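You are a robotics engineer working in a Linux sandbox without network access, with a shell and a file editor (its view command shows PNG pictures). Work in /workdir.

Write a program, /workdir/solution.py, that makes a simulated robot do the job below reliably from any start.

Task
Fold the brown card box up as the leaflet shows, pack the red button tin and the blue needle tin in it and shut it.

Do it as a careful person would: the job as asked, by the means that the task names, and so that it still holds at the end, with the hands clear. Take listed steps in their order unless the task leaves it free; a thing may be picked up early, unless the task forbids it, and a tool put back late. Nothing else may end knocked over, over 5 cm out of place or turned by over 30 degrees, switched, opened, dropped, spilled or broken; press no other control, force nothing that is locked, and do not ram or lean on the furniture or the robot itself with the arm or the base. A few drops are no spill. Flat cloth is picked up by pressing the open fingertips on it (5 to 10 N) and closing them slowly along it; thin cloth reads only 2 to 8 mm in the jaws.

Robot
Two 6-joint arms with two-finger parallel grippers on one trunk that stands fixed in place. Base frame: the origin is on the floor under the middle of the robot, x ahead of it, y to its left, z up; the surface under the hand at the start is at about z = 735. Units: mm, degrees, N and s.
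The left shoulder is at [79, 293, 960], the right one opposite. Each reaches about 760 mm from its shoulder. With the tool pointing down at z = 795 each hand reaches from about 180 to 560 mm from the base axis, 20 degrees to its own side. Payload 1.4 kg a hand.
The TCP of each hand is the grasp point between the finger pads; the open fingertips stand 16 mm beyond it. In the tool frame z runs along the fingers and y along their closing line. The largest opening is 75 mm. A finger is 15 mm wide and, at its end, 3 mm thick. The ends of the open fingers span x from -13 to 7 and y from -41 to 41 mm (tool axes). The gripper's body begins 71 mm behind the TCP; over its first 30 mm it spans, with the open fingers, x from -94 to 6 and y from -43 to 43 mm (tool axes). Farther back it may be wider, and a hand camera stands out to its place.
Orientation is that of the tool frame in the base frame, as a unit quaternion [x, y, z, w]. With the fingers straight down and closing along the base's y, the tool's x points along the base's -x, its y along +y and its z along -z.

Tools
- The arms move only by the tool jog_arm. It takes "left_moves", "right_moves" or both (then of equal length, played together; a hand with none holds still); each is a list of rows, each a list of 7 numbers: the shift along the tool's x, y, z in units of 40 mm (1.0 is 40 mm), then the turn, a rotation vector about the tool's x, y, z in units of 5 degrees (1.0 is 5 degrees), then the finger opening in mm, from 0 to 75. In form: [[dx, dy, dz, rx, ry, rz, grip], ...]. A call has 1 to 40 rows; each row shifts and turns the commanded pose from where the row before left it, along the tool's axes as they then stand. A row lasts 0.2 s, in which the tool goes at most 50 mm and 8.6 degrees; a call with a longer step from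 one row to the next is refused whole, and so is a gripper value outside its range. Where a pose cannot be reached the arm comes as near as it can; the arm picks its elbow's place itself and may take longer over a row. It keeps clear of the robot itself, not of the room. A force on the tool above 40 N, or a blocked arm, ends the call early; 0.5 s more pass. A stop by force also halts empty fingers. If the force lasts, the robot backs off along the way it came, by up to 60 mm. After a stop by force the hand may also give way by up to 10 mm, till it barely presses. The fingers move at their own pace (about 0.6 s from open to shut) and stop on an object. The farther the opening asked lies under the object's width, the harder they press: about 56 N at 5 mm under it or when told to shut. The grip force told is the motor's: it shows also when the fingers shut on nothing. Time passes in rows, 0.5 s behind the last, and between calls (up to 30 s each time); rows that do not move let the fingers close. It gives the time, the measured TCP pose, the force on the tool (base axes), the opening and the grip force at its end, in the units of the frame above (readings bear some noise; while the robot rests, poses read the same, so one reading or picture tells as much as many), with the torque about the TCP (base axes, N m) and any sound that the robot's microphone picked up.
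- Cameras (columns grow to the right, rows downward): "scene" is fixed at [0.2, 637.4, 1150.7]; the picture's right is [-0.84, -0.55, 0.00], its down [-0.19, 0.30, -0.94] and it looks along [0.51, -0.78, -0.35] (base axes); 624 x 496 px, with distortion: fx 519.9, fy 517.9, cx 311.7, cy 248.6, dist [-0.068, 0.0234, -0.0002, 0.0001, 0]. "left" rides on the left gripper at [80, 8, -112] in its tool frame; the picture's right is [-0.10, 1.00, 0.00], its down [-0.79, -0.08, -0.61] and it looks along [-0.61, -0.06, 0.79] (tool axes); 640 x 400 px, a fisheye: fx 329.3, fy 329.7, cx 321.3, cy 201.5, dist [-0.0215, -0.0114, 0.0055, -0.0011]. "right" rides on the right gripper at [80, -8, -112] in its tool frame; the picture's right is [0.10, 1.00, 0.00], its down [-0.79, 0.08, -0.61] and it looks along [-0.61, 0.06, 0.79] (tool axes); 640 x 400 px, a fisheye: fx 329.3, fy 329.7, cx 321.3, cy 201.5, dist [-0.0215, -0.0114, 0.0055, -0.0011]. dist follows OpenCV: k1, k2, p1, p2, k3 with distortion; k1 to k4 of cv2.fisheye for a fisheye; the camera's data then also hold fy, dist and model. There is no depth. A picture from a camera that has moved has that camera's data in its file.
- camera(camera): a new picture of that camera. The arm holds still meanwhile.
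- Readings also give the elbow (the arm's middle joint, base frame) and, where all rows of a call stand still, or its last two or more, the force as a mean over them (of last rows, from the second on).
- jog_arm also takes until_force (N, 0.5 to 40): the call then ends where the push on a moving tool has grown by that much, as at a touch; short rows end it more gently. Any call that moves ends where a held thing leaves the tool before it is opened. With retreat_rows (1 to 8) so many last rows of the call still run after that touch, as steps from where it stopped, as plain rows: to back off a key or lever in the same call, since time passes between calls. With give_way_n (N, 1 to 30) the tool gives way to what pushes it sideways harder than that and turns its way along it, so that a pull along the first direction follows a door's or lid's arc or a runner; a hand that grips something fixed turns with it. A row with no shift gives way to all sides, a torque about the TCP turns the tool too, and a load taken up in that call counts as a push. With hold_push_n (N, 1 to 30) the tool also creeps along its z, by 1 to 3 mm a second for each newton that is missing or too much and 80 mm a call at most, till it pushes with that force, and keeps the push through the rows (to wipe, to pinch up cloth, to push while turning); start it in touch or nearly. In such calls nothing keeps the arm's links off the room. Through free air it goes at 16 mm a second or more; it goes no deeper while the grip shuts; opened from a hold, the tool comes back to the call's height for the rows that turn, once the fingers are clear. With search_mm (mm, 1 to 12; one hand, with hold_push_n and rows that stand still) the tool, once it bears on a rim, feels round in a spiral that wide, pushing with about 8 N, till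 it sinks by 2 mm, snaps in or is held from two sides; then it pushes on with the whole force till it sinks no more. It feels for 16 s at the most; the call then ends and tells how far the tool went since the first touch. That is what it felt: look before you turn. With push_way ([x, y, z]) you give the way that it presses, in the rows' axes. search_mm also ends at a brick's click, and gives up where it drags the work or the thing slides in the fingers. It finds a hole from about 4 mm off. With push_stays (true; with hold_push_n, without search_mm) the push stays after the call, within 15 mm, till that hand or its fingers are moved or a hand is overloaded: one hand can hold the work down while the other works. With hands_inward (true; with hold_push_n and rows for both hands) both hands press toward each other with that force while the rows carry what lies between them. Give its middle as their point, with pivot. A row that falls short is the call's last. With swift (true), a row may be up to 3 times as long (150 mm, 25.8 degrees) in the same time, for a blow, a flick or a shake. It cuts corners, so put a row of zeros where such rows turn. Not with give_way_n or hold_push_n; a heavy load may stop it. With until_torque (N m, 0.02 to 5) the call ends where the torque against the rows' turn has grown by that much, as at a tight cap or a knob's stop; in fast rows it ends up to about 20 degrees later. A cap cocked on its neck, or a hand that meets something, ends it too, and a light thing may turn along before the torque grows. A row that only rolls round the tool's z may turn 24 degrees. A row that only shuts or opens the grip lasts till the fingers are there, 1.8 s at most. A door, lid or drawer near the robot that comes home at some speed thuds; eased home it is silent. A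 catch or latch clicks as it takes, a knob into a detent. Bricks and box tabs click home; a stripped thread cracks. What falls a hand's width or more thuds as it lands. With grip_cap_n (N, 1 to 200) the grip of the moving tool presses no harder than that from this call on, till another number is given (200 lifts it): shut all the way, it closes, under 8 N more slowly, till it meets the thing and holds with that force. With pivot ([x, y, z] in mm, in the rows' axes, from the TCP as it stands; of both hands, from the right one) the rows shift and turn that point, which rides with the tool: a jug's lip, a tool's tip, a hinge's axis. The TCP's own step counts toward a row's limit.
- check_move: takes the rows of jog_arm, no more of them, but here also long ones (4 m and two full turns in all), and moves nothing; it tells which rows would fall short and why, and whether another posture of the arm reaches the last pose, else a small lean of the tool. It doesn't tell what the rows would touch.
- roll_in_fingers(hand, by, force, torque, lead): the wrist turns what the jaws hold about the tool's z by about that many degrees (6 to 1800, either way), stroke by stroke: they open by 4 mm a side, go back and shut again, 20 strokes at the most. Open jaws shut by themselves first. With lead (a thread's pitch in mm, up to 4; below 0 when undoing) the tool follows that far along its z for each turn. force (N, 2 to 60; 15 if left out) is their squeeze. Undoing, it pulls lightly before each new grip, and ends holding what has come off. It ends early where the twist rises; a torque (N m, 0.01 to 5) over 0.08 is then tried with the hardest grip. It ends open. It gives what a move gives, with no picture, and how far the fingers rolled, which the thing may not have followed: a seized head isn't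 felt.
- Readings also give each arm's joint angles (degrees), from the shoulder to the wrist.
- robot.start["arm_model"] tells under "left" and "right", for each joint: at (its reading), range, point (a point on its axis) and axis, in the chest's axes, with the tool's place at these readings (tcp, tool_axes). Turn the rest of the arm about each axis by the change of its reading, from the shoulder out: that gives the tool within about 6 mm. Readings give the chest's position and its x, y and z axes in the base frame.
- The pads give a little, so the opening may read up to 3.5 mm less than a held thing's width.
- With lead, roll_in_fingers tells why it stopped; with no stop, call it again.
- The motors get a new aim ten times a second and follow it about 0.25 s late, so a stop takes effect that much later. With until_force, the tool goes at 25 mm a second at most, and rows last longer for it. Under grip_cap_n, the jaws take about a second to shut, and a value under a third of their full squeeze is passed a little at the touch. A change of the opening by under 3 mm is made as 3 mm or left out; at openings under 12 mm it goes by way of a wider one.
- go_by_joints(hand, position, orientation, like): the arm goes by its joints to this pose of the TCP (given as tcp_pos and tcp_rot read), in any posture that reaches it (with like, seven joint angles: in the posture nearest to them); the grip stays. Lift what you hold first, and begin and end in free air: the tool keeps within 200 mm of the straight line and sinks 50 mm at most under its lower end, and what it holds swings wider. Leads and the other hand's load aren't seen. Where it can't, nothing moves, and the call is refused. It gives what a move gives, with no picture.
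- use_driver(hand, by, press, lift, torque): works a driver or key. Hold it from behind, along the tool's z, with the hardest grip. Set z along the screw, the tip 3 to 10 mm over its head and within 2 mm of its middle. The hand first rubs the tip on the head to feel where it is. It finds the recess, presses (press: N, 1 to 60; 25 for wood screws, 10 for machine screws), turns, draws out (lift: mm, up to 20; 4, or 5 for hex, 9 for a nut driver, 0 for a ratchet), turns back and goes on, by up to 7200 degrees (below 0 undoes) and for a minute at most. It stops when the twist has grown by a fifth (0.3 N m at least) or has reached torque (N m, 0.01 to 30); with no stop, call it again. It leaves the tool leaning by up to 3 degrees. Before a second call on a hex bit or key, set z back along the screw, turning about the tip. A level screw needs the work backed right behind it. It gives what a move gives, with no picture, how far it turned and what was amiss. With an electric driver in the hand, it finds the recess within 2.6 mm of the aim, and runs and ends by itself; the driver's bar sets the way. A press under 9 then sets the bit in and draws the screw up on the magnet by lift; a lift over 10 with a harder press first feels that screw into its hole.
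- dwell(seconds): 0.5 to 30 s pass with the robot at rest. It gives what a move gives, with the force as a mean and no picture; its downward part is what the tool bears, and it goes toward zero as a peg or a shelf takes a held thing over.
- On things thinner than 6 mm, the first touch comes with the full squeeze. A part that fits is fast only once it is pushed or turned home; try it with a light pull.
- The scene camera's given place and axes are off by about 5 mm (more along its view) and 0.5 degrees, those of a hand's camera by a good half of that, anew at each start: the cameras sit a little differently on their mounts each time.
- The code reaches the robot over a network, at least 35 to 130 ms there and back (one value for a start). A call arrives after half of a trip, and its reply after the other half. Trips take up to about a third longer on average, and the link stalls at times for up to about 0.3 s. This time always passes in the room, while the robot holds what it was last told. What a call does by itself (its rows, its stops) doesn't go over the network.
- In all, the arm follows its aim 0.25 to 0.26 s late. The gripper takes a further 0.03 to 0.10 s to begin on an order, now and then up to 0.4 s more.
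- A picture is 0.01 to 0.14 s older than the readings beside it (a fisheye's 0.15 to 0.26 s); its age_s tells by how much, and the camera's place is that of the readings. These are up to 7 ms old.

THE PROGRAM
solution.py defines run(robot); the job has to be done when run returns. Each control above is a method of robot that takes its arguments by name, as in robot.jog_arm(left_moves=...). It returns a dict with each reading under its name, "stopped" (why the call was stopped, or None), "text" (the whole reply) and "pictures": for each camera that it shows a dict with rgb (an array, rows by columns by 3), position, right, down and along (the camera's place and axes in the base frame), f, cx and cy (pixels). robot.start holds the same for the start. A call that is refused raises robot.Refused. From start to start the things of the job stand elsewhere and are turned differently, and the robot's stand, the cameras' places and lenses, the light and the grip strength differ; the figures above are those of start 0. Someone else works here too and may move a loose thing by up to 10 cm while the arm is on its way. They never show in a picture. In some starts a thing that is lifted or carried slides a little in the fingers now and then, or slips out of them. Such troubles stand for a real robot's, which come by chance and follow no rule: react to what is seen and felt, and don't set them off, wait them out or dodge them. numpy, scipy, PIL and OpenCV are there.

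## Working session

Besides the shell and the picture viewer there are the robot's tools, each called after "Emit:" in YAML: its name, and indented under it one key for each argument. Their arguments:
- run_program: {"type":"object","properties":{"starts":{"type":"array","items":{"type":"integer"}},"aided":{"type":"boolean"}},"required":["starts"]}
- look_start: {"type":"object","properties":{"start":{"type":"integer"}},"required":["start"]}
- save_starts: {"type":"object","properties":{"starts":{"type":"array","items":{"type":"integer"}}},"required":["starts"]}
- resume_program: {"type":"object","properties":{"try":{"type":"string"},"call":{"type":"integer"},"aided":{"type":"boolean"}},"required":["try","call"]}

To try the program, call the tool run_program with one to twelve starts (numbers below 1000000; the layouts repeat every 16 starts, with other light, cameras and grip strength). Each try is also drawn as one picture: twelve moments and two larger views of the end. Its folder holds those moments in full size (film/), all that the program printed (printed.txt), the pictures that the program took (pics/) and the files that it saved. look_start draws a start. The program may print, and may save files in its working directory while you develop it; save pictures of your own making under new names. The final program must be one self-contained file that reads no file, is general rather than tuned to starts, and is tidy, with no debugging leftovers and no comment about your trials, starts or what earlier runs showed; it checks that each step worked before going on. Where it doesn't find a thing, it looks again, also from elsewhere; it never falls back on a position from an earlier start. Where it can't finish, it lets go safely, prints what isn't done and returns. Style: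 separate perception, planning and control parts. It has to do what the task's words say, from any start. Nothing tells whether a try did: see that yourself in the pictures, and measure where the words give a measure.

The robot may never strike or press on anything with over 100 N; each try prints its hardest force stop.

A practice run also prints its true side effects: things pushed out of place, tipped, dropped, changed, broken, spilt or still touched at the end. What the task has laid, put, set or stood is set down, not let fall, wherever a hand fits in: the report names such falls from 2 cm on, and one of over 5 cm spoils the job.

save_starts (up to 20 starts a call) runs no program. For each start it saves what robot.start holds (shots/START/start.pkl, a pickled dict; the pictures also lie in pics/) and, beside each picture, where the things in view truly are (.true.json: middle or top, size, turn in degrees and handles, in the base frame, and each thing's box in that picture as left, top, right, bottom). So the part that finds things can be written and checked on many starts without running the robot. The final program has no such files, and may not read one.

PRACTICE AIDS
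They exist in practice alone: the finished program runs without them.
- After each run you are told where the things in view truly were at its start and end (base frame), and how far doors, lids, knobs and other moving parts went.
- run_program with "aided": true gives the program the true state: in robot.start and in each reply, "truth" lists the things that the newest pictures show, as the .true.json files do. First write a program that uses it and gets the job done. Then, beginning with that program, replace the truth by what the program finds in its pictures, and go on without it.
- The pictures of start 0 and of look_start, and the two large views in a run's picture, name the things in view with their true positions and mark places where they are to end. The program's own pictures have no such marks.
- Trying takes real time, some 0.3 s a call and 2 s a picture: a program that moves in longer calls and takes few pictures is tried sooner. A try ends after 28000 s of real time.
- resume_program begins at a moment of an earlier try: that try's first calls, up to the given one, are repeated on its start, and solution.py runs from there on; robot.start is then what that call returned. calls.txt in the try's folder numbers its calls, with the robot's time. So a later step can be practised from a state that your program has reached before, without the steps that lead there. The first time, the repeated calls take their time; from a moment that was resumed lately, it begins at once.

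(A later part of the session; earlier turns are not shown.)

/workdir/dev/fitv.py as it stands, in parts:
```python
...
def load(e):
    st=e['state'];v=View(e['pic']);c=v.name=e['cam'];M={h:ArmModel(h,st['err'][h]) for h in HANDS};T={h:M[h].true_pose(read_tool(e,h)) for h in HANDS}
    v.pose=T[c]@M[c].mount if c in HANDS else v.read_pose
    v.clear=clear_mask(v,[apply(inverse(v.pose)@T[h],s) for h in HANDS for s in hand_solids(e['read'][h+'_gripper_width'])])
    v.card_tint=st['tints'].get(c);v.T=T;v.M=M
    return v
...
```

```bash
cd /workdir && cat dev/e_plan.py
```

```text
# ---------------------------------------------------------------------------
# Planning: paths of the fingertips, in the box's frame unless said otherwise
# ---------------------------------------------------------------------------

CREASE_MOMENT = 1.25  # N mm for each mm of a crease
HOLD_FORCE = 20.0
TIP_Z = 16.0
FINGER_BALLS = 6
STAND_FRONT, STAND_TOP = 150.0, 890.0  # the plate that carries the arms


class Step:
    """A true tool pose with the jaws' opening and the force to exert at a point of the tool."""

    def __init__(self, tool, grip, force=(0, 0, 0), point=(0, 0, TIP_Z)):
        self.tool, self.grip, self.force, self.point = tool, grip, vec(*force), vec(*point)

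    @property
    def tip(self):
        return apply(self.tool, self.point)

    def within(self, frame):
        return Step(frame @ self.tool, self.grip, frame[:3, :3] @ self.force, self.point)

    def but(self, shift=(0, 0, 0), grip=None, force=(0, 0, 0)):
        return Step(pose(shift) @ self.tool, self.grip if grip is None else grip, force, self.point)

    def above(self, height):
        return self.but(max(0, height - self.tip[2]) * EZ)


def aim(heading, tilt, roll=0.0):
    """Tool axes for fingers that lean from straight down toward a heading."""
    return turn(heading * EZ) @ turn(-tilt * EY) @ np.diag([-1.0, 1, -1]) @ turn(roll * EZ)


def bearing(direction):
    return atan2(direction[1], direction[0])


def between(table, key):
    """Interpolates the rows of a table by their first column."""
    keys, *columns = np.transpose(table)
    return [np.interp(key, keys, column) for column in columns]


def choose(options, score, enough):
    """The first option that scores enough, else the best one."""
    tried = []
    for option in options:
        tried.append((score(option), option))
        if tried[-1][0] >= enough:
            break
    return max(tried, key=lambda entry: entry[0])[1]


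def arm_balls(hand, step):
    """Rows of centre and radius of balls that cover fingers, gripper, camera and forearm (base frame)."""
    balls = vec(*[(x, s * (step.grip / 2 + y), z, r) for x, y, z, r in ((0, 1, 8, 8), (-8, 4, -15, 16), (-18, 8, -45, 26))
                  for s in (1, -1)],
                *[(x, y, -84, 25) for x in (-77, -44, -11) for y in (-26, 26)],
                (-44, 0, -125, 36), (-44, 0, -166, 38), (20, 0, -122, 10), (50, 0, -120, 12),
                (87, 9 * SIGN[hand], -119, 20))
    balls[:, :3] = apply(step.tool, balls[:, :3])
    _, points, directions = arm_chain(hand, joints_for(hand, step.tool))
    links = np.vstack([np.linspace(points[2], points[3], 6), points[4] + 55 * SIGN[hand] * directions[4]])
    return np.vstack([balls, np.column_stack([links, np.full(len(links), 44)])])


def room_between(a, b):
    return (np.linalg.norm(a[:, None, :3] - b[:, :3], axis=2) - a[:, None, 3] - b[:, 3]).min()


def room_to_furniture(balls, table_height):
    stand = np.hypot(np.maximum(balls[:, 0] - STAND_FRONT, 0), np.maximum(balls[:, 2] - STAND_TOP, 0))
    return min((stand - balls[:, 3]).min(), (balls[:, 2] - balls[:, 3])[FINGER_BALLS:].min() - table_height)


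def room_to_card(balls, box, folds):
    """Distance of the balls from the panels that stand off the table."""
    room = np.inf
    for name, frame in panel_frames(folds).items():
        if frame[2, 2] < 0.95:
            outline = PANELS[name].outline
            local = apply(inverse(box @ frame), balls[:, :3])
            nearest = np.clip(local, (*outline.min(0), 0), (*outline.max(0), 0))
            room = min(room, (np.linalg.norm(local - nearest, axis=1) - balls[:, 3]).min())
    return room


def finger_points(opening, finger):
    """Points on the four long edges of a finger (of both if finger is 0), in tool axes."""
    back = np.arange(0, 70, 1.5)
    thick, wide = np.interp(back, (0, 14, 78), (2.2, 5.3, 32)), np.interp(back, (0, 16, 78), (-5, -13, -62))
    return np.concatenate([np.column_stack([x + 0 * back, s * (opening / 2 + y + 0 * back), TIP_Z - back])
                           for s in ((finger,) if finger else (1, -1)) for x in (7, wide) for y in (0, thick)])


def tip_at(place, axes, opening=0.0, finger=0, force=(0, 0, 0)):
    """The step that has the lower corner of a fingertip at a place."""
    point = vec(7 if axes[2, 0] <= 0.05 else -5, finger * opening / 2, TIP_Z)
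    return Step(pose(place - axes @ point, axes), opening, force, point)


class Hinge:
    """Where a panel's crease lies and how the panel stands, for given folds."""

    def __init__(self, name, folds, angle=None):
        panel = self.panel = PANELS[name]
        self.frame = panel_frames(folds if angle is None else {**folds, name: angle})[name]
        self.pivot = apply(self.frame, panel.pivot)
        self.axis, self.outward, self.inward = (self.frame[:3, :3] @ v for v in (panel.axis, panel.outward, EZ))
        self.width = np.linalg.norm(panel.outline[0] - panel.outline[1])
        self.moment = CREASE_MOMENT * self.width
        self.length = ((PANELS["inner" if name in ("front", "top") else name].outline - panel.pivot[:2]) @ panel.outward[:2]).max()

    def spot(self, along, radius):
        return self.pivot + along * self.axis + radius * self.outward


def edge_axes(name, way, tilt, lean):
    """Jaws across a flat panel's crease; the fingers tilt one way along it and lean in over the rim."""
    axis = PANELS[name].axis
    return turn(-lean * axis) @ aim(bearing(way * axis), tilt)


def hook_step(hinge, along, radius, axes, bite, lift, opening=75):
    """One open finger's tip digs into the panel's cut edge and carries it by friction."""
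    finger = np.sign(axes[:, 1] @ hinge.panel.outward)
    force = lift * hinge.inward - bite * hinge.outward
    return tip_at(hinge.spot(along, radius - 0.45 * bite) - hinge.inward, axes, opening, finger, force)


def hook_legs(name, along, radius, axes, bite, top):
    """Legs (speed, steps) that land beside a flat panel, bite its edge and bend it off the table."""
    def at(angle, bite, lift, out=0):
        return hook_step(Hinge(name, {}, angle), along, radius + out, axes, bite, lift)

    lift = Hinge(name, {}).moment / radius
    sink = pose(-EZ)
    arc = [0, 3, 6, 9, 12, 16, *range(20, top + 1, 5)]
    return [(120, [at(0, 0, 0, 3).but(13 * EZ)]),
            (30, [at(0, 0, 0, 3).within(sink), at(0, 0, -5, 3).within(sink)]),
            (60, [at(0, bite, -5).within(sink)]),
            (100, [at(angle, np.interp(angle, (30, 60), (bite, 5)), lift * min(1, angle / 8)) for angle in arc]),
            (60, [at(top, 0, 0), at(top, 0, 0, 15)])]


def push_step(hinge, along, radius, depth, axes, load=1.0, bite=0.0, opening=0.0, finger=0):
    """A finger bears on a panel's rim or outer face, with its tip so deep beyond the rim."""
    points = apply(tip_at(np.zeros(3), axes, opening, finger).tool, finger_points(opening, finger))
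    swing = np.arange(0, 140, 2.0)[:, None]
    tips = -depth * (cos(swing) * hinge.outward + sin(swing) * hinge.inward)
    placed = points + tips[:, None]
    free = np.argmin(((placed @ hinge.outward < 0) & (placed @ hinge.inward > 0)).any(1))
    place = hinge.spot(along, radius) - CARD / 2 * hinge.inward + tips[free]
    lever = radius if swing[free] > 25 else radius - depth
    return tip_at(place, axes, opening, finger, load * hinge.moment / lever * hinge.inward - bite * hinge.outward)


def crease_legs(name, along, way, tilt, start, top):
    """Legs that get one finger under a panel that stands off the table, bend it over and let it come back."""
    radius, outward = Hinge(name, {}).length, PANELS[name].outward
    gap_below = radius * sin(start)

    def at(angle, load, bite=0.0):
        axes = edge_axes(name, way, tilt, np.interp(angle, (20, 100), (18, 32)))
        depth = np.interp(angle, (45, 70), (min(10, gap_below), 9))
        return push_step(Hinge(name, {}, angle), along, radius, depth, axes, load, bite, 30, np.sign(axes[:, 1] @ outward))

    first = at(start, 0)
    down = -EZ * (gap_below < 10)
    arc = np.interp(np.arange(16), (0, 4, 15), (start, start + 24, top))
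    return [(120, [first.but(5 * outward + 13 * EZ)]),
            (30, [first.but(5 * outward + down), first.but(5 * outward + down, force=4 * down)]),
            (60, [first.but(-3 * outward + down, force=3 * down - 9 * outward * (start < 40))]),
            (70, [at(angle, 1.3 * min(1, k / 2), np.interp(angle, (25, 80), (10, 0))) for k, angle in enumerate(arc)]),
            SET_PAUSE,
            (70, [at(*pair) for pair in zip(np.linspace(top - 10, top / 2 - 8, 5), (0.7, 0.4, 0.2, 0, 0))])]


def touch_step(hinge, along, radius, axes, load, opening=0.0, finger=0):
    """A finger bears on a panel's outer face, with its tip over the given spot."""
    points = apply(tip_at(np.zeros(3), axes, opening, finger).tool, finger_points(opening, finger))
    over = (np.abs(points @ hinge.axis + along) < hinge.width / 2) & (points @ hinge.outward + radius < hinge.length)
    place = hinge.spot(along, radius) - (CARD / 2 + (points[over] @ hinge.inward).max()) * hinge.inward
    return tip_at(place, axes, opening, finger, load * hinge.moment / radius * hinge.inward)


SET_PAUSE = (0, 5.0)  # a leg of so many seconds in which a crease takes its set

# The ear's angle, the fingers' lean forward and inward, and the heading of their broad back. The
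# tip has to bear low and far from the crease, or the side wall gives way instead of the ear.
EAR_POSTURES = {"front": [(0, 5, 38, 90), (45, 22, 28, 90), (90, 28, 12, 90), (140, 30, 2, 90)],
                "back": [(0, 20, 30, 0), (55, 8, 32, 0), (90, 10, 12, 10), (140, 10, 6, 40)]}


def ear_legs(hand, end, start, top):
    name, s = f"{hand} {end} ear", SIGN[hand]

    def at(angle, load):
        hinge = Hinge(name, {hand + " side": 90}, angle)
        forward, inward, heading = between(EAR_POSTURES[end], angle)
        height = np.interp(angle * (load == 1), (70, 140), (15, 7))
        axes = turn((-s * inward, -forward, 0)) @ aim(-s * heading, 0)
        return touch_step(hinge, (height - 25) * hinge.axis[2], hinge.length - 13, axes, load)

    return [(120, [at(start - 22, 0)]),
            (70, [at(start, 0)] + [at(angle, 1) for angle in np.linspace(start, top, 14)]),
            SET_PAUSE,
            (70, [at(*pair) for pair in zip(np.linspace(top - 10, top / 2 - 12, 5), (0.5, 0.2, 0, 0, 0))])]


def roll_over_legs(along, way, tilt, start):
    """Legs that raise the front wall and roll its inner half over, with one finger left behind the wall."""
    rim = Hinge("front", {}).length

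    def raising(angle, load):
        depth = np.interp(angle, (30, 85), (min(10, rim * sin(start) - 1), 20))
        return push_step(Hinge("front", {}, angle), along, rim, depth, edge_axes("front", way, tilt, 30), load)

    def rolling(angle):
        top = min(0.85 * angle, 92)
        hinge = Hinge("inner", {"front": 92, "top": top}, angle - top)
        axes = edge_axes("front", way, tilt, np.interp(angle, (0, 70), (30, 0)))
        radius = np.interp(angle, (70, 120), (30, 36))
        opening = touch_step(hinge, along, radius, axes, 1).tip[0] + HALF + np.interp(angle, (0, 60, 140), (0, 14, 6))
        return touch_step(hinge, along, radius, axes, 0.9, max(0, opening), np.sign(axes[0, 1]))

    return [(120, [raising(start, 0).but(-8 * EX)]),
            (80, [raising(start, 0)] + [raising(angle, 1) for angle in np.linspace(start, 92, 9)]),
            (50, [rolling(angle) for angle in range(20, 141, 10)])]


def steps_of(legs):
    return [step for speed, steps in legs if speed for step in steps]


def holding_steps(hand, box, spots):
    """Ways to hold the card down with the shut fingers."""
    root = apply(inverse(box), ARM_ROOT[hand])
    for tilt, swing, roll in product((25, 35), (10, 45, -25, 75, -55), (0, 40, -40, 80, -80)):
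        for spot in spots:
            place = vec(*spot, 0)
            axes = aim(bearing(place - root) - SIGN[hand] * swing, tilt, SIGN[hand] * roll)
            yield tip_at(place, axes, force=-HOLD_FORCE * EZ)


def pinch_step(hinge, along, radius, way, tilt, opening):
    """The jaws stand across an upright wall."""
    axes = aim(bearing(way * hinge.axis), tilt)
    return tip_at(hinge.spot(along, radius), axes, opening)



def lift_legs(wing, folds, way, tilt):
    """Legs that take the lid by a wing and bend it off the table."""
    pinch = pinch_step(Hinge(wing, {wing: 90}), 0, 16, way, tilt, 36)
    lifted = [pinch.but(grip=0).within(panel_frames({"back": back, "lid": lid})["lid"])
              for back, lid in np.linspace((folds["back"], folds["lid"]), (34, 14), 6)]
    return [(120, [lifted[0].but(45 * EZ, grip=36)]), (80, [lifted[0].but(grip=36)] + lifted[:1] * 6), (70, lifted),
            (0, 2.0), (80, [lifted[-1].but(grip=36)] * 4 + [lifted[-1].but(-30 * lifted[-1].tool[:3, 2], grip=36)])]


def lid_step(back, lid, depth, way, tilt, load=1.0, lean=38.0, opening=0.0):
    hinge = Hinge("lid", {"back": back}, lid)
    axes = edge_axes("lid", way, tilt, lean)
    return push_step(hinge, 0, hinge.length, depth, axes, load, 0, opening, -np.sign(axes[0, 1]))


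def flap_step(lid, flap, way, tilt, load=1.0):
    return touch_step(Hinge("flap", {"back": 90, "lid": lid}, flap), 0, 24, edge_axes("front", way, tilt, 42), 0.6 * load)


def raise_legs(folds, way, tilt):
    """Legs that get under the lid's rim and push the back wall upright."""
    depth = min(22, Hinge("flap", folds).pivot[2] - 3)
    stages = np.linspace((folds["back"], folds["lid"], depth), (90, 14, 28), 9)
    first = lid_step(*stages[0], way, tilt, 0)
    return [(120, [first.but(20 * EX)]), (90, [first] + [lid_step(*stage, way, tilt) for stage in stages])]
```

```bash
cd /workdir && cat dev/f_ctl.py dev/g_job.py
```

```text
# ---------------------------------------------------------------------------
# Control
# ---------------------------------------------------------------------------

ROW_TIME = 0.2


class Trouble(Exception):
    """A step of the job did not go as planned."""


class Arms:
    """Moves both hands along paths of steps in the base frame."""

    def __init__(self, robot):
        self.robot = robot
        self.reading = robot.start
        self.models = {hand: ArmModel(hand) for hand in HANDS}
        self.ordered = {hand: self.read(hand) for hand in HANDS}
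        self.sag = {hand: np.zeros(3) for hand in HANDS}
        self.step = {hand: Step(self.read(hand), 75) for hand in HANDS}

    def read(self, hand):
        axes = Rotation.from_quat(self.reading[hand + "_tcp_rot"]).as_matrix()
        return pose(self.reading[hand + "_tcp_pos"], axes)

    def tool(self, hand):
        return self.models[hand].true_pose(self.read(hand))

    def opening(self, hand):
        return self.reading[hand + "_gripper_width"]

    def force(self, hand):
        return vec(*self.reading[hand + "_force"])

    def order_for(self, hand, step):
        strain = joint_strain(hand, step.tool, apply(step.tool, step.point), step.force)
        return pose(self.sag[hand]) @ self.models[hand].read_pose(step.tool, strain)

    def learn_sag(self, hand):
        """Notes how far a hand in free air has come to rest from where it was ordered."""
        self.sag[hand] += 0.3 * (np.clip(gap(self.read(hand), self.ordered[hand])[0], -12, 12) - self.sag[hand])

    def ease(self, hand, steps, table_height):
        """How well the arm can take these steps: its least room in mm, a degree of a joint counting 3."""
        return min(min(3 * joint_margin(hand, self.order_for(hand, step)), 3 * joint_margin(hand, step.tool) + 6,
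                       room_to_furniture(arm_balls(hand, step), table_height)) for step in steps)

    def follow(self, paths, speed=150.0, **options):
        """Plays a list of steps for each hand, side by side."""
        orders = {hand: [(self.ordered[hand], self.step[hand].grip)] for hand in paths}
        for k in range(max(len(path) for path in paths.values())):
            legs = {}
            for hand, path in paths.items():
                step = self.step[hand] = path[min(k, len(path) - 1)]
                legs[hand] = (*orders[hand][-1], self.order_for(hand, step), step.grip)
            sizes = [np.linalg.norm(gap(a, b), axis=1) / (speed * ROW_TIME, 8) for a, _, b, _ in legs.values()]
            count = max(1, int(np.ceil(np.max(sizes))))
            for hand, (a, grip, b, new_grip) in legs.items():
                orders[hand] += [(blend(a, b, t), grip + t * (new_grip - grip)) for t in np.arange(1, count + 1) / count]
        for first in range(1, len(orders[hand]), 40):
            self.send({hand: orders[hand][first:first + 40] for hand in paths}, options)

    def send(self, orders, options):
        moves = {}
        for hand, path in orders.items():
            rows = moves[hand + "_moves"] = []
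            for target, grip in path:
                step = inverse(self.ordered[hand]) @ target
                rows.append([float(v) for v in (*step[:3, 3] / 40, *turn_of(step) / 5, np.clip(grip, 0, 75))])
                self.ordered[hand] = target
        self.reading = self.robot.jog_arm(**moves, **options)
        if self.reading["stopped"] or "out of reach" in self.reading["text"]:
            for hand in orders:
                self.ordered[hand], self.step[hand] = self.read(hand), Step(self.tool(hand), self.step[hand].grip)
            raise Trouble(f"a move fell short ({self.reading['stopped'] or 'out of reach'})")

    def wait(self, seconds):
        self.reading = self.robot.dwell(seconds=seconds)

    def view(self, camera):
        """A new picture, with the parts that the grippers hide marked."""
        view = View(self.robot.camera(camera=camera)["pictures"][camera])
        view.name = camera
        view.pose = view.read_pose
        if camera in HANDS:
            view.read_tool = self.read(camera)
            view.pose = self.tool(camera) @ self.models[camera].mount
        solids = [apply(inverse(view.pose) @ self.tool(hand), solid)
                  for hand in HANDS for solid in hand_solids(self.opening(hand))]
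        view.clear = clear_mask(view, solids)
        return view


def survey_poses(hand, box):
    s = SIGN[hand]
    toward = box[:3, 3] - ARM_ROOT[hand]
    heading = atan2(toward[1], toward[0])
    poses = []
    for swing, tilt, roll, distance, x in ((0, 25, 0, 330, 30), (50, 35, 0, 270, 30), (0, 40, -70, 250, 0),
                                           (-45, 40, -30, 250, -30), (0, 25, 60, 260, 0)):
        axes = aim(heading + s * swing, tilt, s * roll)
        eye = apply(box, (x, 0, 0)) - distance * axes @ unit((-0.4, 0, 0.9))
        poses.append(pose(eye - axes @ CAMERA_MOUNT[hand][:3, 3], axes))
    return [p for p in poses if joint_margin(hand, p) > 2 and p[2, 3] > box[2, 3] + 60]


def survey(arms, box):
    sightings, tips, tints = [], {}, {}
    for hand in HANDS:
        views = []
        for tool in survey_poses(hand, box):
            arms.follow({hand: [Step(tool, 75)] * 2, OTHER[hand]: [PARKED[OTHER[hand]]]}, 220)
            view = arms.view(hand)
            read = inverse(box) @ view.read_tool
            pixels = view.project(read @ CAMERA_MOUNT[hand], np.mgrid[-70:71:10, -70:71:10, 0:1].reshape(3, -1).T)
            view.card_tint = np.median(tint(sample(view.rgb, pixels[sample(view.clear, pixels) > 0.9])), 0)
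            x, information, (search,) = fit_edges([view], lambda p: ([read @ nudge(p) @ CAMERA_MOUNT[hand]], {}),
                                                  [8, 8, 8, 4, 4, 4], [14, 8, 4, 2, 1])
            views.append(view)
            if (search.sure > 0.4).mean() > 0.7:
                sightings.append((hand, view.read_tool, read @ nudge(x), information))
        tips[hand] = views[0], find_fingertips(hand, views)
        tints[hand] = np.median([v.card_tint for v in views], 0)
    arms.models, box = calibrate(sightings, tips, box)
    print(len(sightings), "sightings")
    return box, tints


PARKED = {hand: Step(pose((330, 300 * SIGN[hand], 930), aim(0, 15)), 75) for hand in HANDS}


ROOM = 22.0  # mm that a plan should leave round the arms
EDGE_POSTURES = [(way, tilt) for tilt in (15, 25, 35, 45) for way in (1, -1)]


class Bench:
    """Both hands at work on the box. Each hand has its own idea of the box's pose, from its own camera."""

    def __init__(self, arms, box, tints):
        self.arms, self.tints = arms, tints
        self.box = box
        self.frames = {hand: box for hand in HANDS}
        self.folds = {name: 0.0 for name in PANELS}
        self.hold = {}

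    def now(self, hand):
        return self.arms.step[hand].within(inverse(self.frames[hand]))

    def move(self, paths, speed, **options):
        self.arms.follow({hand: [step.within(self.frames[hand]) for step in path] for hand, path in paths.items()},
                         speed, **options)

    def ease(self, hand, steps):
        """The least room (mm) that these steps leave to the arm's limits, the furniture and the box's walls."""
        placed = [step.within(self.box) for step in steps]
        bulk = np.vstack([arm_balls(hand, step)[FINGER_BALLS:] for step in placed])
        return min(self.arms.ease(hand, placed, self.box[2, 3]), room_to_card(bulk, self.box, self.folds) + 12)

    def balls(self, hand, steps):
        return np.vstack([arm_balls(hand, step.within(self.box)) for step in steps])

    def travel(self, targets, height=85.0):
        """Takes hands up, across by their joints with room between them, and down to their targets."""
        ends = {hand: [step.above(height).within(self.frames[hand]) for step in (self.now(hand), target)]
                for hand, target in targets.items()}

        def crossing(hand, aside):
            if hand not in ends:
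                return [self.arms.step[hand]] * 9
            first, last = (joints_for(hand, step.tool) for step in ends[hand])
            shares = np.linspace(0, 1, 9)
            swing = aside * np.minimum(1, 4 * np.minimum(shares, 1 - shares))
            if aside:
                shares = np.clip(1.34 * shares - 0.17, 0, 1)
            return [Step(tool_pose(hand, first + t * (last - first) - np.eye(6)[0] * out), ends[hand][t > 0].grip)
                    .above(self.box[2, 3] + height - 10) for t, out in zip(shares.tolist(), swing)]

        def room(paths):
            return min(room_between(arm_balls("left", a), arm_balls("right", b))
                       for a, b in zip(paths["left"][1:-1], paths["right"][1:-1]))

        paths = choose(({hand: crossing(hand, aside) for hand in HANDS} for aside in (0, 10, 20, 30)), room, ROOM)
        self.move({hand: [self.now(hand).but(), self.now(hand).above(height)] for hand in targets}, 130)
        for hand in targets:
            self.hold.pop(hand, None)
            self.arms.learn_sag(hand)
        self.arms.follow({hand: paths[hand][1:] for hand in targets}, 220)
        self.move({hand: [target] for hand, target in targets.items()}, 130)
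        for hand in targets:
            self.arms.learn_sag(hand)

    def plan_hold(self, hand, spots, busy, bends):
        """Where a hand can hold the card down, clear of the other hand's steps and of the panels they bend."""
        others = self.balls(OTHER[hand], busy[::2])

        def room(step):
            balls = self.balls(hand, [step, step.but(15 * EZ)])
            return min(self.ease(hand, [step, step.above(85)]),
                       room_between(balls, others) - 12,
                       *(room_to_card(balls, self.box, {**self.folds, **change}) + 18 for change in ({}, bends)))

        held = [step for step in [self.hold.get(hand)] if step and any(np.allclose(step.tip[:2], s[:2]) for s in spots)]
        return choose([*held, *holding_steps(hand, self.box, spots)], room, ROOM)

    def work(self, hand, legs, spots, bends):
        """One hand runs through some legs while the other holds the card down on one of the spots."""
        other = OTHER[hand]
        hold = self.plan_hold(other, spots, steps_of(legs), bends)
        start = legs[0][1][0]
        if hold is self.hold.get(other):
            self.travel({hand: start})
        else:
            self.travel({hand: start, other: hold.but(15 * EZ)})
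            self.locate(other)
            self.move({other: [hold.but(), hold]}, 40)
            self.hold[other] = hold
        self.locate(hand)
        self.play(hand, legs[1:])

    def play(self, hand, legs, **options):
        for speed, steps in legs:
            if speed:
                holds = {other: [hold.but(force=hold.force - (0.8, 0.8, 0) * step.force) for step in steps]
                         for other, hold in self.hold.items()}
                self.move({hand: steps, **holds}, speed, **options)
            else:
                self.arms.wait(steps)

    def park(self, *hands):
        self.travel({hand: PARKED[hand].within(inverse(self.frames[hand])) for hand in hands})

    def slide(self, goal, walls):
        """Draws the box over the table to a new pose, by one of its upright walls."""
        motions = [blend(np.eye(4), inverse(self.box) @ goal, share) for share in np.linspace(0, 1, 7)]

        def legs_for(hand, wall, way, tilt):
            pinch = pinch_step(Hinge(wall, self.folds), 0, 26, way, tilt, 36)
            drawn = [pinch.but(4 * EZ, grip=0).within(motion) for motion in motions]
            return [(120, [pinch.above(70)]), (80, [pinch] + [pinch.but(grip=0)] * 6), (70, drawn),
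                    (60, [pinch.but(grip=0).within(motions[-1])] + [pinch.within(motions[-1])] * 3)]

        options = [(hand, wall, *posture) for posture in EDGE_POSTURES for wall in walls for hand in HANDS
                   if OTHER[hand] not in wall]
        hand, *how = choose(options, lambda option: self.ease(option[0], steps_of(legs_for(*option))), ROOM)
        legs = legs_for(hand, *how)
        other = OTHER[hand]
        self.travel({hand: legs[0][1][0], other: PARKED[other].within(inverse(self.frames[other]))})
        self.locate(hand)
        self.play(hand, legs[1:], grip_cap_n=15)
        self.box = self.box @ motions[-1]
        self.frames = {name: frame @ motions[-1] for name, frame in self.frames.items()}
        self.move({hand: [self.now(hand).above(85)]}, 100)
        self.locate(hand)

    def locate(self, hand):
        """Corrects a hand's idea of the box's pose by a picture from its camera."""
        view = self.arms.view(hand)
        view.card_tint = self.tints[hand]

        def scene_for(p):
            frame = self.frames[hand] @ table_pose(*p[:4])
            return [inverse(frame) @ self.arms.tool(hand) @ pose(axes=turn(p[4:])) @ self.arms.models[hand].mount], self.folds

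        p, _, (search,) = fit_edges([view], scene_for, [5, 5, 2, 2, 0.4, 0.4, 0.4], [8, 4, 2, 1])
        self.box = self.frames[hand] = self.frames[hand] @ table_pose(*p[:4])
        return p, search
```

```bash
cd /workdir && cat dev/h_dev.py dev/exp.py
```

```text
import pickle, time, os, sys, contextlib, traceback
class Tap:
    """dev wrapper: counts calls, logs pictures with truth"""
    def __init__(s,r,n0=0): s.r=r; s.start=r.start; s.Refused=r.Refused; s.n=n0; s.log=[]; s.last=r.start; s.truth=r.start.get('truth'); s.folds={}; s.note()
    def note(s):
        if s.truth: s.folds.update(truth_state(s.truth)[1])
    def __getattr__(s,name):
        def f(**kw):
            s.n+=1
            o=getattr(s.r,name)(**kw); s.truth=o.get('truth',s.truth); s.note()
            if name=='camera':
                c=kw['camera']; s.log.append(dict(n=s.n,cam=c,pic=o['pictures'][c],truth=o.get('truth'),folds=dict(s.folds),read={k:v for k,v in s.last.items() if k not in('pictures','truth','text')},state=state() if J else None))
                if J: STATES[s.n]=state()
            elif 'clock' in o:
                s.last=o
                if J: STATES[s.n]=state()
                extra=[l for l in o['text'].split('\n') if l and not l.startswith(('clock','left_','right_','chest','left joints allow','right joints allow')) and 'stops so far' not in l and 'as much as was asked' not in l]
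                if extra: print('   !!',s.n,extra)
            return o
        return f
J=None;STATES={}
def state():
    A=J.arms
    return dict(n=robot.n,B=J.box,BH=dict(J.frames),tints=J.tints,err={h:A.models[h].errors for h in HANDS},ordered=dict(A.ordered),sag={h:A.sag[h].copy() for h in HANDS},step={h:vars(A.step[h]) for h in HANDS},folds=dict(J.folds),hold={h:vars(s) for h,s in J.hold.items()})
def mark(name): pickle.dump(state(),open(name+'.pkl','wb')); print('MARK',name,robot.n,'t=%.0f'%robot.last['clock'])
def say(*hands):
    A=J.arms;out=''
    for h in hands:
        s=A.step[h];p=apply(inverse(J.frames[h])@A.tool(h),s.point)
        out+=f"{h[0]} {p} e{p-J.now(h).tip} F{np.round(A.force(h)@J.box[:3,:3]).astype(int)} "+(f'w{A.opening(h)}/{A.reading[h+"_finger_force"]}N ' if abs(A.opening(h)-s.grip)>1 else '')
    print(robot.n,' '.join(out.split()),brief(robot.truth))
class DevBench(Bench):
    split=99
    def move(s,paths,speed,**o):
        try: Bench.move(s,paths,speed,**o)
        finally: s.folds.update(robot.folds)
    def play(s,hand,legs,**o):
        for sp,st in legs:
            for part in ([st[k:k+s.split] for k in range(0,len(st),s.split)] if sp else [st]):
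                Bench.play(s,hand,[(sp,part)],**o)
                if sp: say(hand)
    def plan_hold(s,hand,spots,busy,bends):
        h=Bench.plan_hold(s,hand,spots,busy,bends)
        print(f'  plan {OTHER[hand]} ease {s.ease(OTHER[hand],busy):.0f}; hold {h.tip[:2]} z{h.tool[:3,2]} ease {s.ease(hand,[h]):.0f} apart {room_between(s.balls(hand,[h]),s.balls(OTHER[hand],busy)):.0f} card {room_to_card(s.balls(hand,[h]),s.box,{**s.folds,**bends}):.0f}');return h
    def locate(s,hand):
        if DRY: return
        p,S=Bench.locate(s,hand);print('   locate',robot.n,hand,p[:4],f'n={(S.sure>.4).sum()}/{len(S.sure)}')
def restore(A,name):
    d,n=name.split('/');st=pickle.load(open('/workdir/runs/'+d+'/states.pkl','rb'))[int(n)] if n.isdigit() else pickle.load(open('/workdir/runs/'+name+'.pkl','rb'))
    robot.n=st['n'];A.models={h:ArmModel(h,st['err'][h]) for h in HANDS};A.ordered=st['ordered'];A.sag=st.get('sag',A.sag)
    J=DevBench(A,st['B'],st['tints']);J.frames=st.get('BH',J.frames);J.folds.update(st.get('folds',{}));J.folds.update(robot.folds)
    J.hold={h:Step(**s) for h,s in st.get('hold',{}).items()}
    A.step={h:Step(**st['step'][h]) if 'step' in st else Step(A.models[h].true_pose(A.ordered[h]),75) for h in HANDS}
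    return J
def run(r):
    global J,robot
    with open('out.txt','w') as fh, contextlib.redirect_stdout(fh):
        try:
            robot=Tap(r); A=Arms(robot)
            if RESUME: J=restore(A,RESUME)
            else: J=DevBench(A,*survey(A,true_box(r.start['truth']))); mark('cal')
            main()
        except Exception: print(traceback.format_exc(-2)); say(*HANDS)
    pickle.dump(robot.log,open('log.pkl','wb'));pickle.dump(STATES,open('states.pkl','wb'))
RESUME=None;DRY=False
def posture(h,f): 
    o=choose(EDGE_POSTURES,lambda o:J.ease(h,steps_of(f(*o))),ROOM);print('  posture',o);return o
def hook(h,name,along,L,bite,top,spots):
    f=lambda way,tilt:hook_legs(name,along,L,edge_axes(name,way,tilt,10),bite,top)
    for k in range(3):
        J.work(h,f(*posture(h,f)),spots,{name:top}); J.arms.view(h)
        if DRY: J.folds[name]=9
        if J.folds[name]>4.5: return
    assert 0
def front(h):
    al=40*SIGN[h];spots=[(40,.6*al),(50,0)]
    hook(h,'front',al,104.2,6,50,spots); mark('hooked')
    roll(h)
def roll(h):
    al=40*SIGN[h];spots=[(40,.6*al),(50,0)]
    f=lambda way,tilt:roll_over_legs(al,way,tilt,J.folds['front']+.53*J.folds['top']);way,tilt=posture(h,f)
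    J.split=2
    J.work(h,f(way,tilt),spots,{'front':90})
    p=tip_at(vec(-73,al,18),edge_axes('front',way,tilt,0),0);J.split=99
    J.play(h,[(30,[p]*8)],grip_cap_n=25)
    J.play(h,[(30,[p.but(grip=30)]*3),(80,[p.but(grip=30).above(85)])]); J.arms.view(h); J.arms.view('scene')
    mark('front')
def crease(h,name,al,L,top,spots):
    f=lambda way,tilt:hook_legs(name,al,L,edge_axes(name,way,tilt,10),12,45)+crease_legs(name,al,way,tilt,8,top)
    J.work(h,f(*posture(h,f)),spots,{name:top}); J.arms.view(h)
    if DRY: J.folds[name]=90
def ears(top=130):
    for h in HANDS:
        s=SIGN[h]
        J.work(h,ear_legs(h,'front',-45,top),[(45,-30*s),(100,-30*s)],{}); J.arms.view(h)
        J.work(h,ear_legs(h,'back',-45,top),[(-35,-30*s)],{}); J.arms.view(h)
def seat(h):
    p=tip_at(vec(-72,0,50),edge_axes('front',1,15,0))
    J.travel({h:p.but(10*EZ)});J.play(h,[(30,[p,p.but(force=-22*EZ)]),SET_PAUSE,(30,[p.but(10*EZ)])])
def wings(top=160):
    for h in HANDS:
        n=h+' wing';al=(190-PANELS[n].pivot[0])*PANELS[n].axis[0]
        crease(h,n,al,41,top,[(190,-25*SIGN[h]),(190,-10*SIGN[h])])
def liftlid(h):
    spots=[(0,0),(-20,0),(20,0)]
    o=choose([(w+' wing',J.folds,way,t*way*(1 if w=='right' else -1)) for t in (25,15,35,5) for w in (h,OTHER[h]) for way in (1,-1)],lambda o:J.ease(h,steps_of(lift_legs(*o))),ROOM)
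    print(o[0],o[2:],steps_of(lift_legs(*o))[0].tool[:3,2],steps_of(lift_legs(*o))[-1].tool[:3,2])
    J.work(h,lift_legs(*o),spots,{'back':40});J.arms.view(h)
    if DRY: J.folds.update(back=12,lid=2)
def raiselid(h):
    f=lambda way,tilt:raise_legs(J.folds,way,tilt)+[SET_PAUSE,(90,[lid_step(b,3,25,way,tilt,0) for b in (80,65,50,35)])]
    J.work(h,f(*posture(h,f)),[(-20,0),(-35,0),(-35,-40*SIGN[h]),(-35,40*SIGN[h])],{'back':90,'lid':14});J.arms.view(h)
    if DRY: J.folds.update(back=50,lid=2)
def lower(h,start):
    o=OTHER[h]
    def f(way,tilt):
        st=lambda b,l,d,w=0,load=1:lid_step(b,l,d,way,tilt,load,35,w)
        first=st(*start,25,load=0)
        return [(120,[first.but(25*EX)]),(90,[first]+[st(*a) for a in np.linspace((*start,25),(91,18,35),5)]),
           (70,[st(*a) for a in ((91,24,58,30),(91,30,80,60),(91,38,80,75),(91,46,80,75),(90,54,80,75))]),
           (40,[st(90,l,80,75) for l in (62,70)])]
    J.how=posture(h,f);L=f(*J.how)
    ax=edge_axes('front',1,15,40);p=tip_at(vec(-75,0,50.5),ax,8,-np.sign(ax[0,1]),(4,0,-14))
    J.travel({h:L[0][1][0],o:p.but(15*EZ)});J.locate(o);J.play(o,[(40,[p.but(),p])])
    J.play(h,L[1:3]);say(o)
    J.play(o,[(80,[p.but(),p.but(5*EZ-5*EX),p.but(10*EZ-40*EX)])])
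    J.play(h,L[3:]);J.arms.view(o);J.arms.view(h);J.arms.view('scene');mark('lowered')
def tuck(h,how,top=112):
    o=OTHER[h]
    def f(way,tilt):
        return [(120,[flap_step(70,25,way,tilt,0).but(-10*EX)]),(50,[flap_step(70,a,way,tilt,np.interp(a,(60,100),(0,1))) for a in np.linspace(40,top,8)]),
          (40,[flap_step(l,a,way,tilt) for l,a in np.linspace((70,top),(80,top-8),4)])]
    w=posture(o,f);L=f(*w)
    p=J.now(o);J.move({o:[p.but(30*EZ),L[0][1][0]]},80)
    rear=lambda l,fx=0:(lambda s:s.but(force=s.force-fx*EX))(lid_step(90,l,80,*how,lean=np.interp(l,(70,90),(35,28)),opening=75))
    for k in (0,2,4,6): J.move({o:L[1][1][k:k+2],h:[rear(70,.8*s.force[0]) for s in L[1][1][k:k+2]]},50);say(o,h)
    for l,s in zip((72,75,78),L[2][1][1:]): J.move({o:[s],h:[rear(l,3)]},40);say(o,h)
    J.move({o:[s.but(-10*EX+6*EZ),s.but(-40*EX+25*EZ)],h:[rear(81)]},60);say(o,h)
    for l in (86,91): J.move({h:[rear(l)]},40);say(h)
    J.play(h,[(30,[rear(91).but(force=-8*EZ)]),SET_PAUSE,(30,[rear(91).but(10*EZ+5*EX)]),(80,[rear(91).but(70*EZ+25*EX)]),(0,20)]);J.arms.view('scene');say(h)
```

```bash
cd /workdir && cat dev/dry.py dev/fake.py dev/all.py dev/rig0.py dev/dbg.py dev/fitv.py dev/t11.py dev/t8.py dev/mont.py; ls shots/0 shots/0/pics; python3 -c "
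import json;d=json.load(open('/workdir/shots/0/pics/000_scene.true.json'));print(json.dumps(d)[:1800])"
```

```text
# runs solution.py against a perfect fake robot to catch errors and print plan margins
import os,pickle,sys
os.makedirs('/tmp/dry',exist_ok=True);os.chdir('/tmp/dry')
exec(compile(open('/workdir/solution.py').read(),'solution.py','exec'));DRY=True
class Fake:
    Refused=KeyError;t=0
    start=pickle.load(open('/workdir/shots/1/start.pkl','rb'))
    def reply(s):
        o=dict(s.start,clock=s.t,stopped=None,text='',truth=[])
        for h in HANDS:
            T=J.arms.ordered[h];o[h+'_tcp_pos']=T[:3,3];o[h+'_tcp_rot']=Rotation.from_matrix(T[:3,:3]).as_quat();o[h+'_gripper_width']=J.arms.step[h].grip
        return o
    def jog_arm(s,**k): s.t+=.5+.2*len(k.get('left_moves') or k['right_moves']);return s.reply()
    def dwell(s,seconds): s.t+=seconds;return s.reply()
    def camera(s,camera): return s.start
_send=Arms.send
def send(s,orders,o):
    for h,p in orders.items():
        m=min(p,key=lambda e:joint_margin(h,e[0]))[0]
        if joint_margin(h,m)<1: print('  MARGIN',robot.n,h,joints_for(h,m))
    _send(s,orders,o)
Arms.send=send;say=lambda *h:None
run(Fake());print(open('out.txt').read())
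exec(open('/workdir/dev/all.py').read())
class R: start=pickle.load(open('/workdir/shots/1/start.pkl','rb'))
A=Arms(R)
def bench(x,y,yaw): return Bench(A,table_pose(x,y,736.5,yaw),None)
for _f in ['a_geom','b_box','c_see','d_cal','rig0','dbg','e_plan','f_ctl','g_job']: exec(compile(open(f'/workdir/dev/{_f}.py').read(),_f,'exec'))
import pickle, time
np.set_printoptions(suppress=True, precision=1, linewidth=200)
SHORT={'front wall':'front','wall top':'top','inner wall':'inner','back wall':'back','lid flap':'flap','left lid wing':'left wing','right lid wing':'right wing'}
def truth_state(tr):
    B=None;f={}
    for t in tr:
        if t['name']=='brown card box': B=(t['centre'],t['yaw']+90,t['tilt'])
        elif 'now' in t: n=t['name'][15:]; f[SHORT.get(n,n)]=t['now']
    return B,f
SAID={}
def brief(tr):
    B,f=truth_state(tr);out=[]
    if B:
        b='<%d %d %d y%d t%d>'%(*B[0],B[1],B[2])
        if b!=SAID.get('B'): out.append(b);SAID['B']=b
    for k,v in sorted(f.items()):
        if abs(v-SAID.get(k,0))>1.5: SAID[k]=v;out.append(f"{''.join(w[0] for w in k.split()) if ' ' in k else k}={v:.0f}")
    return ' '.join(out)
def draw(view,cam,folds,search=None,sc=1):
    im=cv2.resize(view.rgb,None,fx=sc,fy=sc,interpolation=cv2.INTER_CUBIC)
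    if hasattr(view,'clear'):
        cs,_=cv2.findContours((view.clear>.5).astype(np.uint8),cv2.RETR_LIST,cv2.CHAIN_APPROX_SIMPLE); cv2.drawContours(im,[(c*sc).astype(np.int32) for c in cs],-1,(0,120,255),1)
    if search is None:
      for F,p in zip(stacked_frames(folds),PANELS.values()):
        o=np.c_[p.outline,np.full(len(p.outline),0)]
        P=np.concatenate([np.linspace(a,b,8) for a,b in zip(o,np.roll(o,-1,0))])
        cv2.polylines(im,[(((view.project(cam,apply(F,P))+.5)*sc-.5)*16).astype(np.int32)],True,(255,0,255),1,cv2.LINE_AA,4)
    else:
        px=view.project(cam,carry(stacked_frames(folds)[search.panel],search.flat))
        for u,s in zip(px,search.sure): cv2.circle(im,tuple((((u+.5)*sc-.5)*16).astype(int)),20,(0,255,255) if s>.4 else (255,0,0),-1,cv2.LINE_AA,4)
    return im
def sheet(ims,cols,sc=1,out='/workdir/v/a.png'):
    h=max(i.shape[0] for i in ims);w=max(i.shape[1] for i in ims)
    W=np.zeros((h*((len(ims)+cols-1)//cols),w*cols,3),np.uint8)
    for k,i in enumerate(ims): W[h*(k//cols):h*(k//cols)+i.shape[0],w*(k%cols):w*(k%cols)+i.shape[1]]=i
    cv2.imwrite(out,cv2.resize(W[...,::-1],None,fx=sc,fy=sc,interpolation=cv2.INTER_AREA))
def true_box(tr):
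    (c,yaw,_),f=truth_state(tr); A=[];Bp=[]
    fr=panel_frames(f)
    for t in tr:
        if 'pivot' in t:
            n=t['name'][15:];n=SHORT.get(n,n);p=PANELS[n]
            if p.parent=='floor' or (n in('top','inner','lid') and max(abs(v) for v in f.values())<1): A.append(p.pivot[:2]);Bp.append(t['pivot'][:2])
    A.append([0,0]);Bp.append(c[:2]);A=np.array(A);Bp=np.array(Bp)
    r=least_squares(lambda x:np.r_[(A@turn(x[2]*EZ)[:2,:2].T+x[:2]-Bp).ravel(),x[2]-yaw],[c[0],c[1],yaw]).x
    return pose([r[0],r[1],736.5],turn(r[2]*EZ))
def read_tool(e,h): return pose(e['read'][h+'_tcp_pos'],Rotation.from_quat(e['read'][h+'_tcp_rot']).as_matrix())
# fitv.py run idx,idx.. : refit logged pictures with truth folds and draw
exec(open('/workdir/dev/all.py').read())
import sys
def load(e):
    st=e['state'];v=View(e['pic']);c=v.name=e['cam'];M={h:ArmModel(h,st['err'][h]) for h in HANDS};T={h:M[h].true_pose(read_tool(e,h)) for h in HANDS}
    v.pose=T[c]@M[c].mount if c in HANDS else v.read_pose
    v.clear=clear_mask(v,[apply(inverse(v.pose)@T[h],s) for h in HANDS for s in hand_solids(e['read'][h+'_gripper_width'])])
    v.card_tint=st['tints'].get(c);v.T=T;v.M=M
    return v
if __name__=='__main__':
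  L=pickle.load(open(sys.argv[1]+'/log.pkl','rb'));ims=[]
  for i in map(int,sys.argv[2].split(',')):
    e=L[i];v=load(e);c=v.name;st=e['state'];f=e['folds']
    sc=lambda p:([inverse(st['BH'][c]@table_pose(*p[:4]))@v.T[c]@pose(axes=turn(p[4:]))@v.M[c].mount],f)
    p,I,(S,)=fit_edges([v],sc,[15,15,3,8,.4,.4,.4],[20,14,8,4,2,1]);F=st['BH'][c]@table_pose(*p[:4]);D=inverse(true_box(e['truth']))@F
    print(e['n'],c,p,'vs truth',D[:3,3],round(yaw_of(D),1),(S.sure>.4).sum(),len(S.sure));ims.append(draw(v,sc(p)[0][0],f,S))
  sheet(ims,2)
exec(open('/workdir/dev/all.py').read())
import json,glob
ims=[]
for s in range(16):
    st=pickle.load(open(f'shots/{s}/start.pkl','rb'));v=View(st['pictures']['scene'])
    tr=sum([json.load(open(f)) for f in glob.glob(f'shots/{s}/pics/*.true.json')],[]);T={t['name']:t for t in tr};B=true_box(list(T.values()))
    g=np.mgrid[-70:71:10,-70:71:10,0:1].reshape(3,-1).T
    c=np.median(tint(sample(v.rgb,v.project(v.read_pose,apply(B,g)))),0)
    t=np.median(tint(sample(v.rgb,v.project(v.read_pose,apply(B,np.r_[g*(1,.3,1)+(150,160,0),g*(1,.3,1)+(150,-160,0)])))),0)
    print(s,np.round(100*c).astype(int),np.round(100*t).astype(int),np.round(100*(c-t)).astype(int),T['brown card box']['centre'][2],st['chest position'],T['red button tin']['size'],T['blue needle tin']['size'],np.round(st['left_tcp_pos']).astype(int),np.round(st['right_tcp_pos']).astype(int))
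    for n in ('red button tin','blue needle tin'):
        best=None
        for cam,p in st['pictures'].items():
            w=View(p);P=np.array(T[n]['centre'])+np.dstack([*np.mgrid[-50:50:.7,-50:50:.7],np.full((143,143),9.5)]);u=w.project(w.read_pose,P)
            if (u>0).all() and (u<w.rgb.shape[1::-1]).all() and (cam=='scene' or u[...,1].mean()<190) and (best is None or cam!='scene'): best=sample(w.rgb,u)
        if s<8: ims.append(best if best is not None else np.zeros((143,143,3),np.uint8))
sheet(ims,8)
exec(open('/workdir/dev/all.py').read())
X,Y=np.meshgrid(np.arange(1000,100,-3.),np.arange(450,-450,-3.),indexing='ij')
P=np.dstack([X,Y,X*0+736])
ims=[]
for s in range(16):
    st=pickle.load(open(f'shots/{s}/start.pkl','rb'));v=View(st['pictures']['scene'])
    im=sample(v.rgb,v.project(v.read_pose,P)).copy()
    for x in range(200,1000,200):
        for y in range(-400,401,200): cv2.drawMarker(im,(int((450-y)/3),int((1000-x)/3)),(0,0,255),0,5)
    cv2.putText(im,str(s),(3,15),0,.5,(255,0,0),2); ims.append(im)
sheet(ims,4)
import sys
from PIL import Image
# mont.py out cols scale files...
out,cols,sc=sys.argv[1],int(sys.argv[2]),float(sys.argv[3]); fs=sys.argv[4:]
ims=[]
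for f in fs:
    f,*c=f.split(':'); im=Image.open(f).convert('RGB')
    if c: im=im.crop(tuple(map(int,c[0].split(','))))
    ims.append(im.resize((int(im.width*sc),int(im.height*sc)),Image.LANCZOS))
w=max(i.width for i in ims);h=max(i.height for i in ims)
W=Image.new('RGB',(w*cols,h*((len(ims)+cols-1)//cols)))
for k,i in enumerate(ims): W.paste(i,(w*(k%cols),h*(k//cols)))
W.save(out)
shots/0:
pics
start.pkl

shots/0/pics:
000_left.json
000_left.png
000_left.true.json
000_right.json
000_right.png
000_right.true.json
000_scene.json
000_scene.png
000_scene.true.json
{"time_s": 0.0, "things": [{"name": "brown card box", "centre": [432.0, 23.0, 736.0], "size": [153.0, 153.0, 3.0], "yaw": -123.0, "tilt": 0, "foot_top_z": [735.0, 738.0], "box": [236, 296, 360, 358]}, {"name": "red button tin", "centre": [431.0, 241.0, 744.0], "size": [54.0, 54.0, 19.0], "yaw": -92.0, "tilt": 0, "foot_top_z": [735.0, 754.0], "box": [179, 369, 221, 404]}, {"name": "brown card box inside", "top": [433.0, 22.0, 738.0], "size": [126.0, 116.0], "yaw": -123.0}, {"name": "blue needle tin", "centre": [398.0, -252.0, 744.0], "size": [80.0, 44.0, 18.0], "yaw": -105.0, "tilt": 0, "foot_top_z": [735.0, 753.0], "box": [366, 258, 408, 281]}, {"name": "brown card box left front ear", "centre": [402.0, 164.0, 736.0], "handles": [[377.0, 168.0, 736.0]], "moves": "turns", "axis": [0.55, 0.83, 0.0], "pivot": [427.0, 148.0, 736.0], "now": -0.0, "shut_open": [90.0, 0.0], "box": [234, 356, 278, 386]}, {"name": "brown card box inner wall", "centre": [301.0, 109.0, 736.0], "handles": [[287.0, 118.0, 736.0]], "moves": "turns", "axis": [0.55, 0.83, 0.0], "pivot": [321.0, 96.0, 736.0], "now": 0.0, "shut_open": [90.0, 0.0], "box": [282, 354, 391, 397]}, {"name": "brown card box wall top", "centre": [324.0, 94.0, 736.0], "moves":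 "turns", "axis": [0.55, 0.83, 0.0], "pivot": [327.0, 92.0, 736.0], "now": -0.0, "shut_open": [90.0, 0.0], "box": [280, 351, 376, 379]}, {"name": "brown card box front wall", "centre": [347.0, 79.0, 736.0], "moves": "turns", "axis": [0.55, 0.83, 0.0], "pivot": [368.0, 65.0, 736.0], "now": -0.0, "shut_open": [90.0, 0.0], "box": [266, 336, 377, 377]}, {"name": "brown card box left side", "centre": [487.0, 107.0, 736.0], "moves": "turns", "axis": [0.83, -0.55, 0.0], "pivot": [474.0, 87.0, 736.0], "now": -0.0, "shut_open": [90.0, 0.0], "box": [209, 313, 265, 36
```

```bash
cd /workdir && cat runs/043_start1/out.txt | cut -c1-220; sed -n '/^def main/,$p' solution.py; ls runs | tr '\n' ' '
```

```text
  posture (-1, 25)
   locate 272 left [ 1.6  4.1 -1.9 -0.3] n=138/232
273 l [-74.1 -0.5 51. ] e[ 0.9 -0.5 0.5] F[-1 1 11] <409 66 736 y-66 t0> back=40 flap=65 front=90 inner=94 lbe=95 ls=90 lw=94 lid=8 rbe=97 rs=90 rw=90 top=85
274 r [ 42.5 -2.2 155. ] e[-1.7 -2.2 2.5] F[ 1 -3 1] <409 66 737 y-66 t0> back=91 lid=20
275 r [24.7 -1.4 93.4] e[-3.3 -1.4 3.8] F[1 0 3] <409 66 736 y-66 t0> lid=52
275 l [-74.1 -0.5 51. ] e[ 0.9 -0.5 0.5] F[-1 0 11] 
276 l [-114.3 2.1 61.4] e[0.7 2.1 0.9] F[ 2 3 -2] 
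277 r [16.4 -1.5 73.2] e[-1.4 -1.5 1.3] F[ 2 -5 2] <409 67 736 y-66 t0> lid=71
MARK lowered 280 t=503
  posture (1, 15)
282 l [-79.8 -0.8 88. ] e[-0.2 -0.8 0.5] F[0 1 0] r [16.5 -1.7 73.1] e[-1.4 -1.7 1.1] F[ 1 -4 4] 
283 l [-74.6 -1.9 80.7] e[-0.2 -1.9 0.2] F[-1 -2 2] r [15.8 -1.6 72.7] e[-2. -1.6 0.7] F[ 0 -3 2] <409 68 736 y-66 t0>
284 l [-68.5 -1.4 76.6] e[-0.6 -1.4 0.6] F[-2 -1 4] r [15.7 -1.5 72.4] e[-2.1 -1.5 0.5] F[ 2 -3 2] flap=82 lid=73
285 l [-59.9 0.1 74.9] e[0.3 0.1 1.1] F[-4 1 2] r [16.6 -1.5 72.5] e[-1.2 -1.5 0.5] F[4 1 3] back=86 flap=98 lid=77
286 l [-59.5 0.5 69.8] e[3.1 0.5 3.9] F[-2 -1 3] r [16.8 -1.4 71.5] e[-1. -1.4 -1.1] F[3 0 0] <410 67 736 y-66 t0> flap=101 lid=79 rbe=90
287 l [-59.9 1.4 62.4] e[4.5 1.4 4.5] F[-3 -1 3] r [16.3 -0.9 68.7] e[-0.4 -0.9 -0.7] F[ 3 -4 1] <410 67 736 y-67 t0> lid=82
288 l [-60.9 1.6 55.8] e[5. 1.6 6.2] F[-1 -1 2] r [16. -1.7 65.4] e[ 0.2 -1.7 -0.9] F[3 3 1] <411 66 736 y-67 t0> flap=98 lid=84
289 l [-105.2 1.7 75. ] e[0.7 1.7 0.3] F[ 2 2 -3] r [14.6 -0.8 61.1] e[ 0.1 -0.8 0.8] F[ 1 -1 3] <410 68 736 y-67 t0> flap=91 lid=86
290 r [13.9 -1. 57.6] e[ 0. -1. -0.] F[ 1 -2 2] flap=90 lid=89
291 r [13.5 -1.2 53.1] e[ 0.1 -1.2 0.9] F[ 0 -2 3] flap=87 lid=93
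292 r [16.2 -1.2 49.4] e[ 2.8 -1.2 -2.8] F[0 2 6] <410 67 736 y-67 t0> flap=85 lid=95
294 r [18.2 0.4 60.5] e[-0.2 0.4 -1.7] F[-2 0 -4] <410 67 737 y-67 t0>
295 r [ 38. 0.6 120.3] e[-0.4 0.6 -1.9] F[ 0 -1 -2] 
297 r [ 37.9 0.6 120.5] e[-0.5 0.6 -1.7] F[ 0 -1 -1] 
def main():
    J.folds.update(back=41,lid=8)
    lower('right',(41,8));tuck('right',J.how)
002_start0 003_start5 003_start9 004_start1 005_start1 006_start1 007_start1 008_start1 009_start1 010_start1 011_start1 012_start1 013_start1 014_start1 015_start1 016_start1 017_start1 018_start1 019_start1 020_start1 021_start1 022_start1 023_start1 024_start1 025_start1 026_start1 027_start1 028_start1 029_start1 030_start1 031_start1 032_start1 033_start1 034_start1 035_start1 036_start1 037_start1 038_start1 039_start1 040_start1 041_start1 042_start1 043_start1 
```

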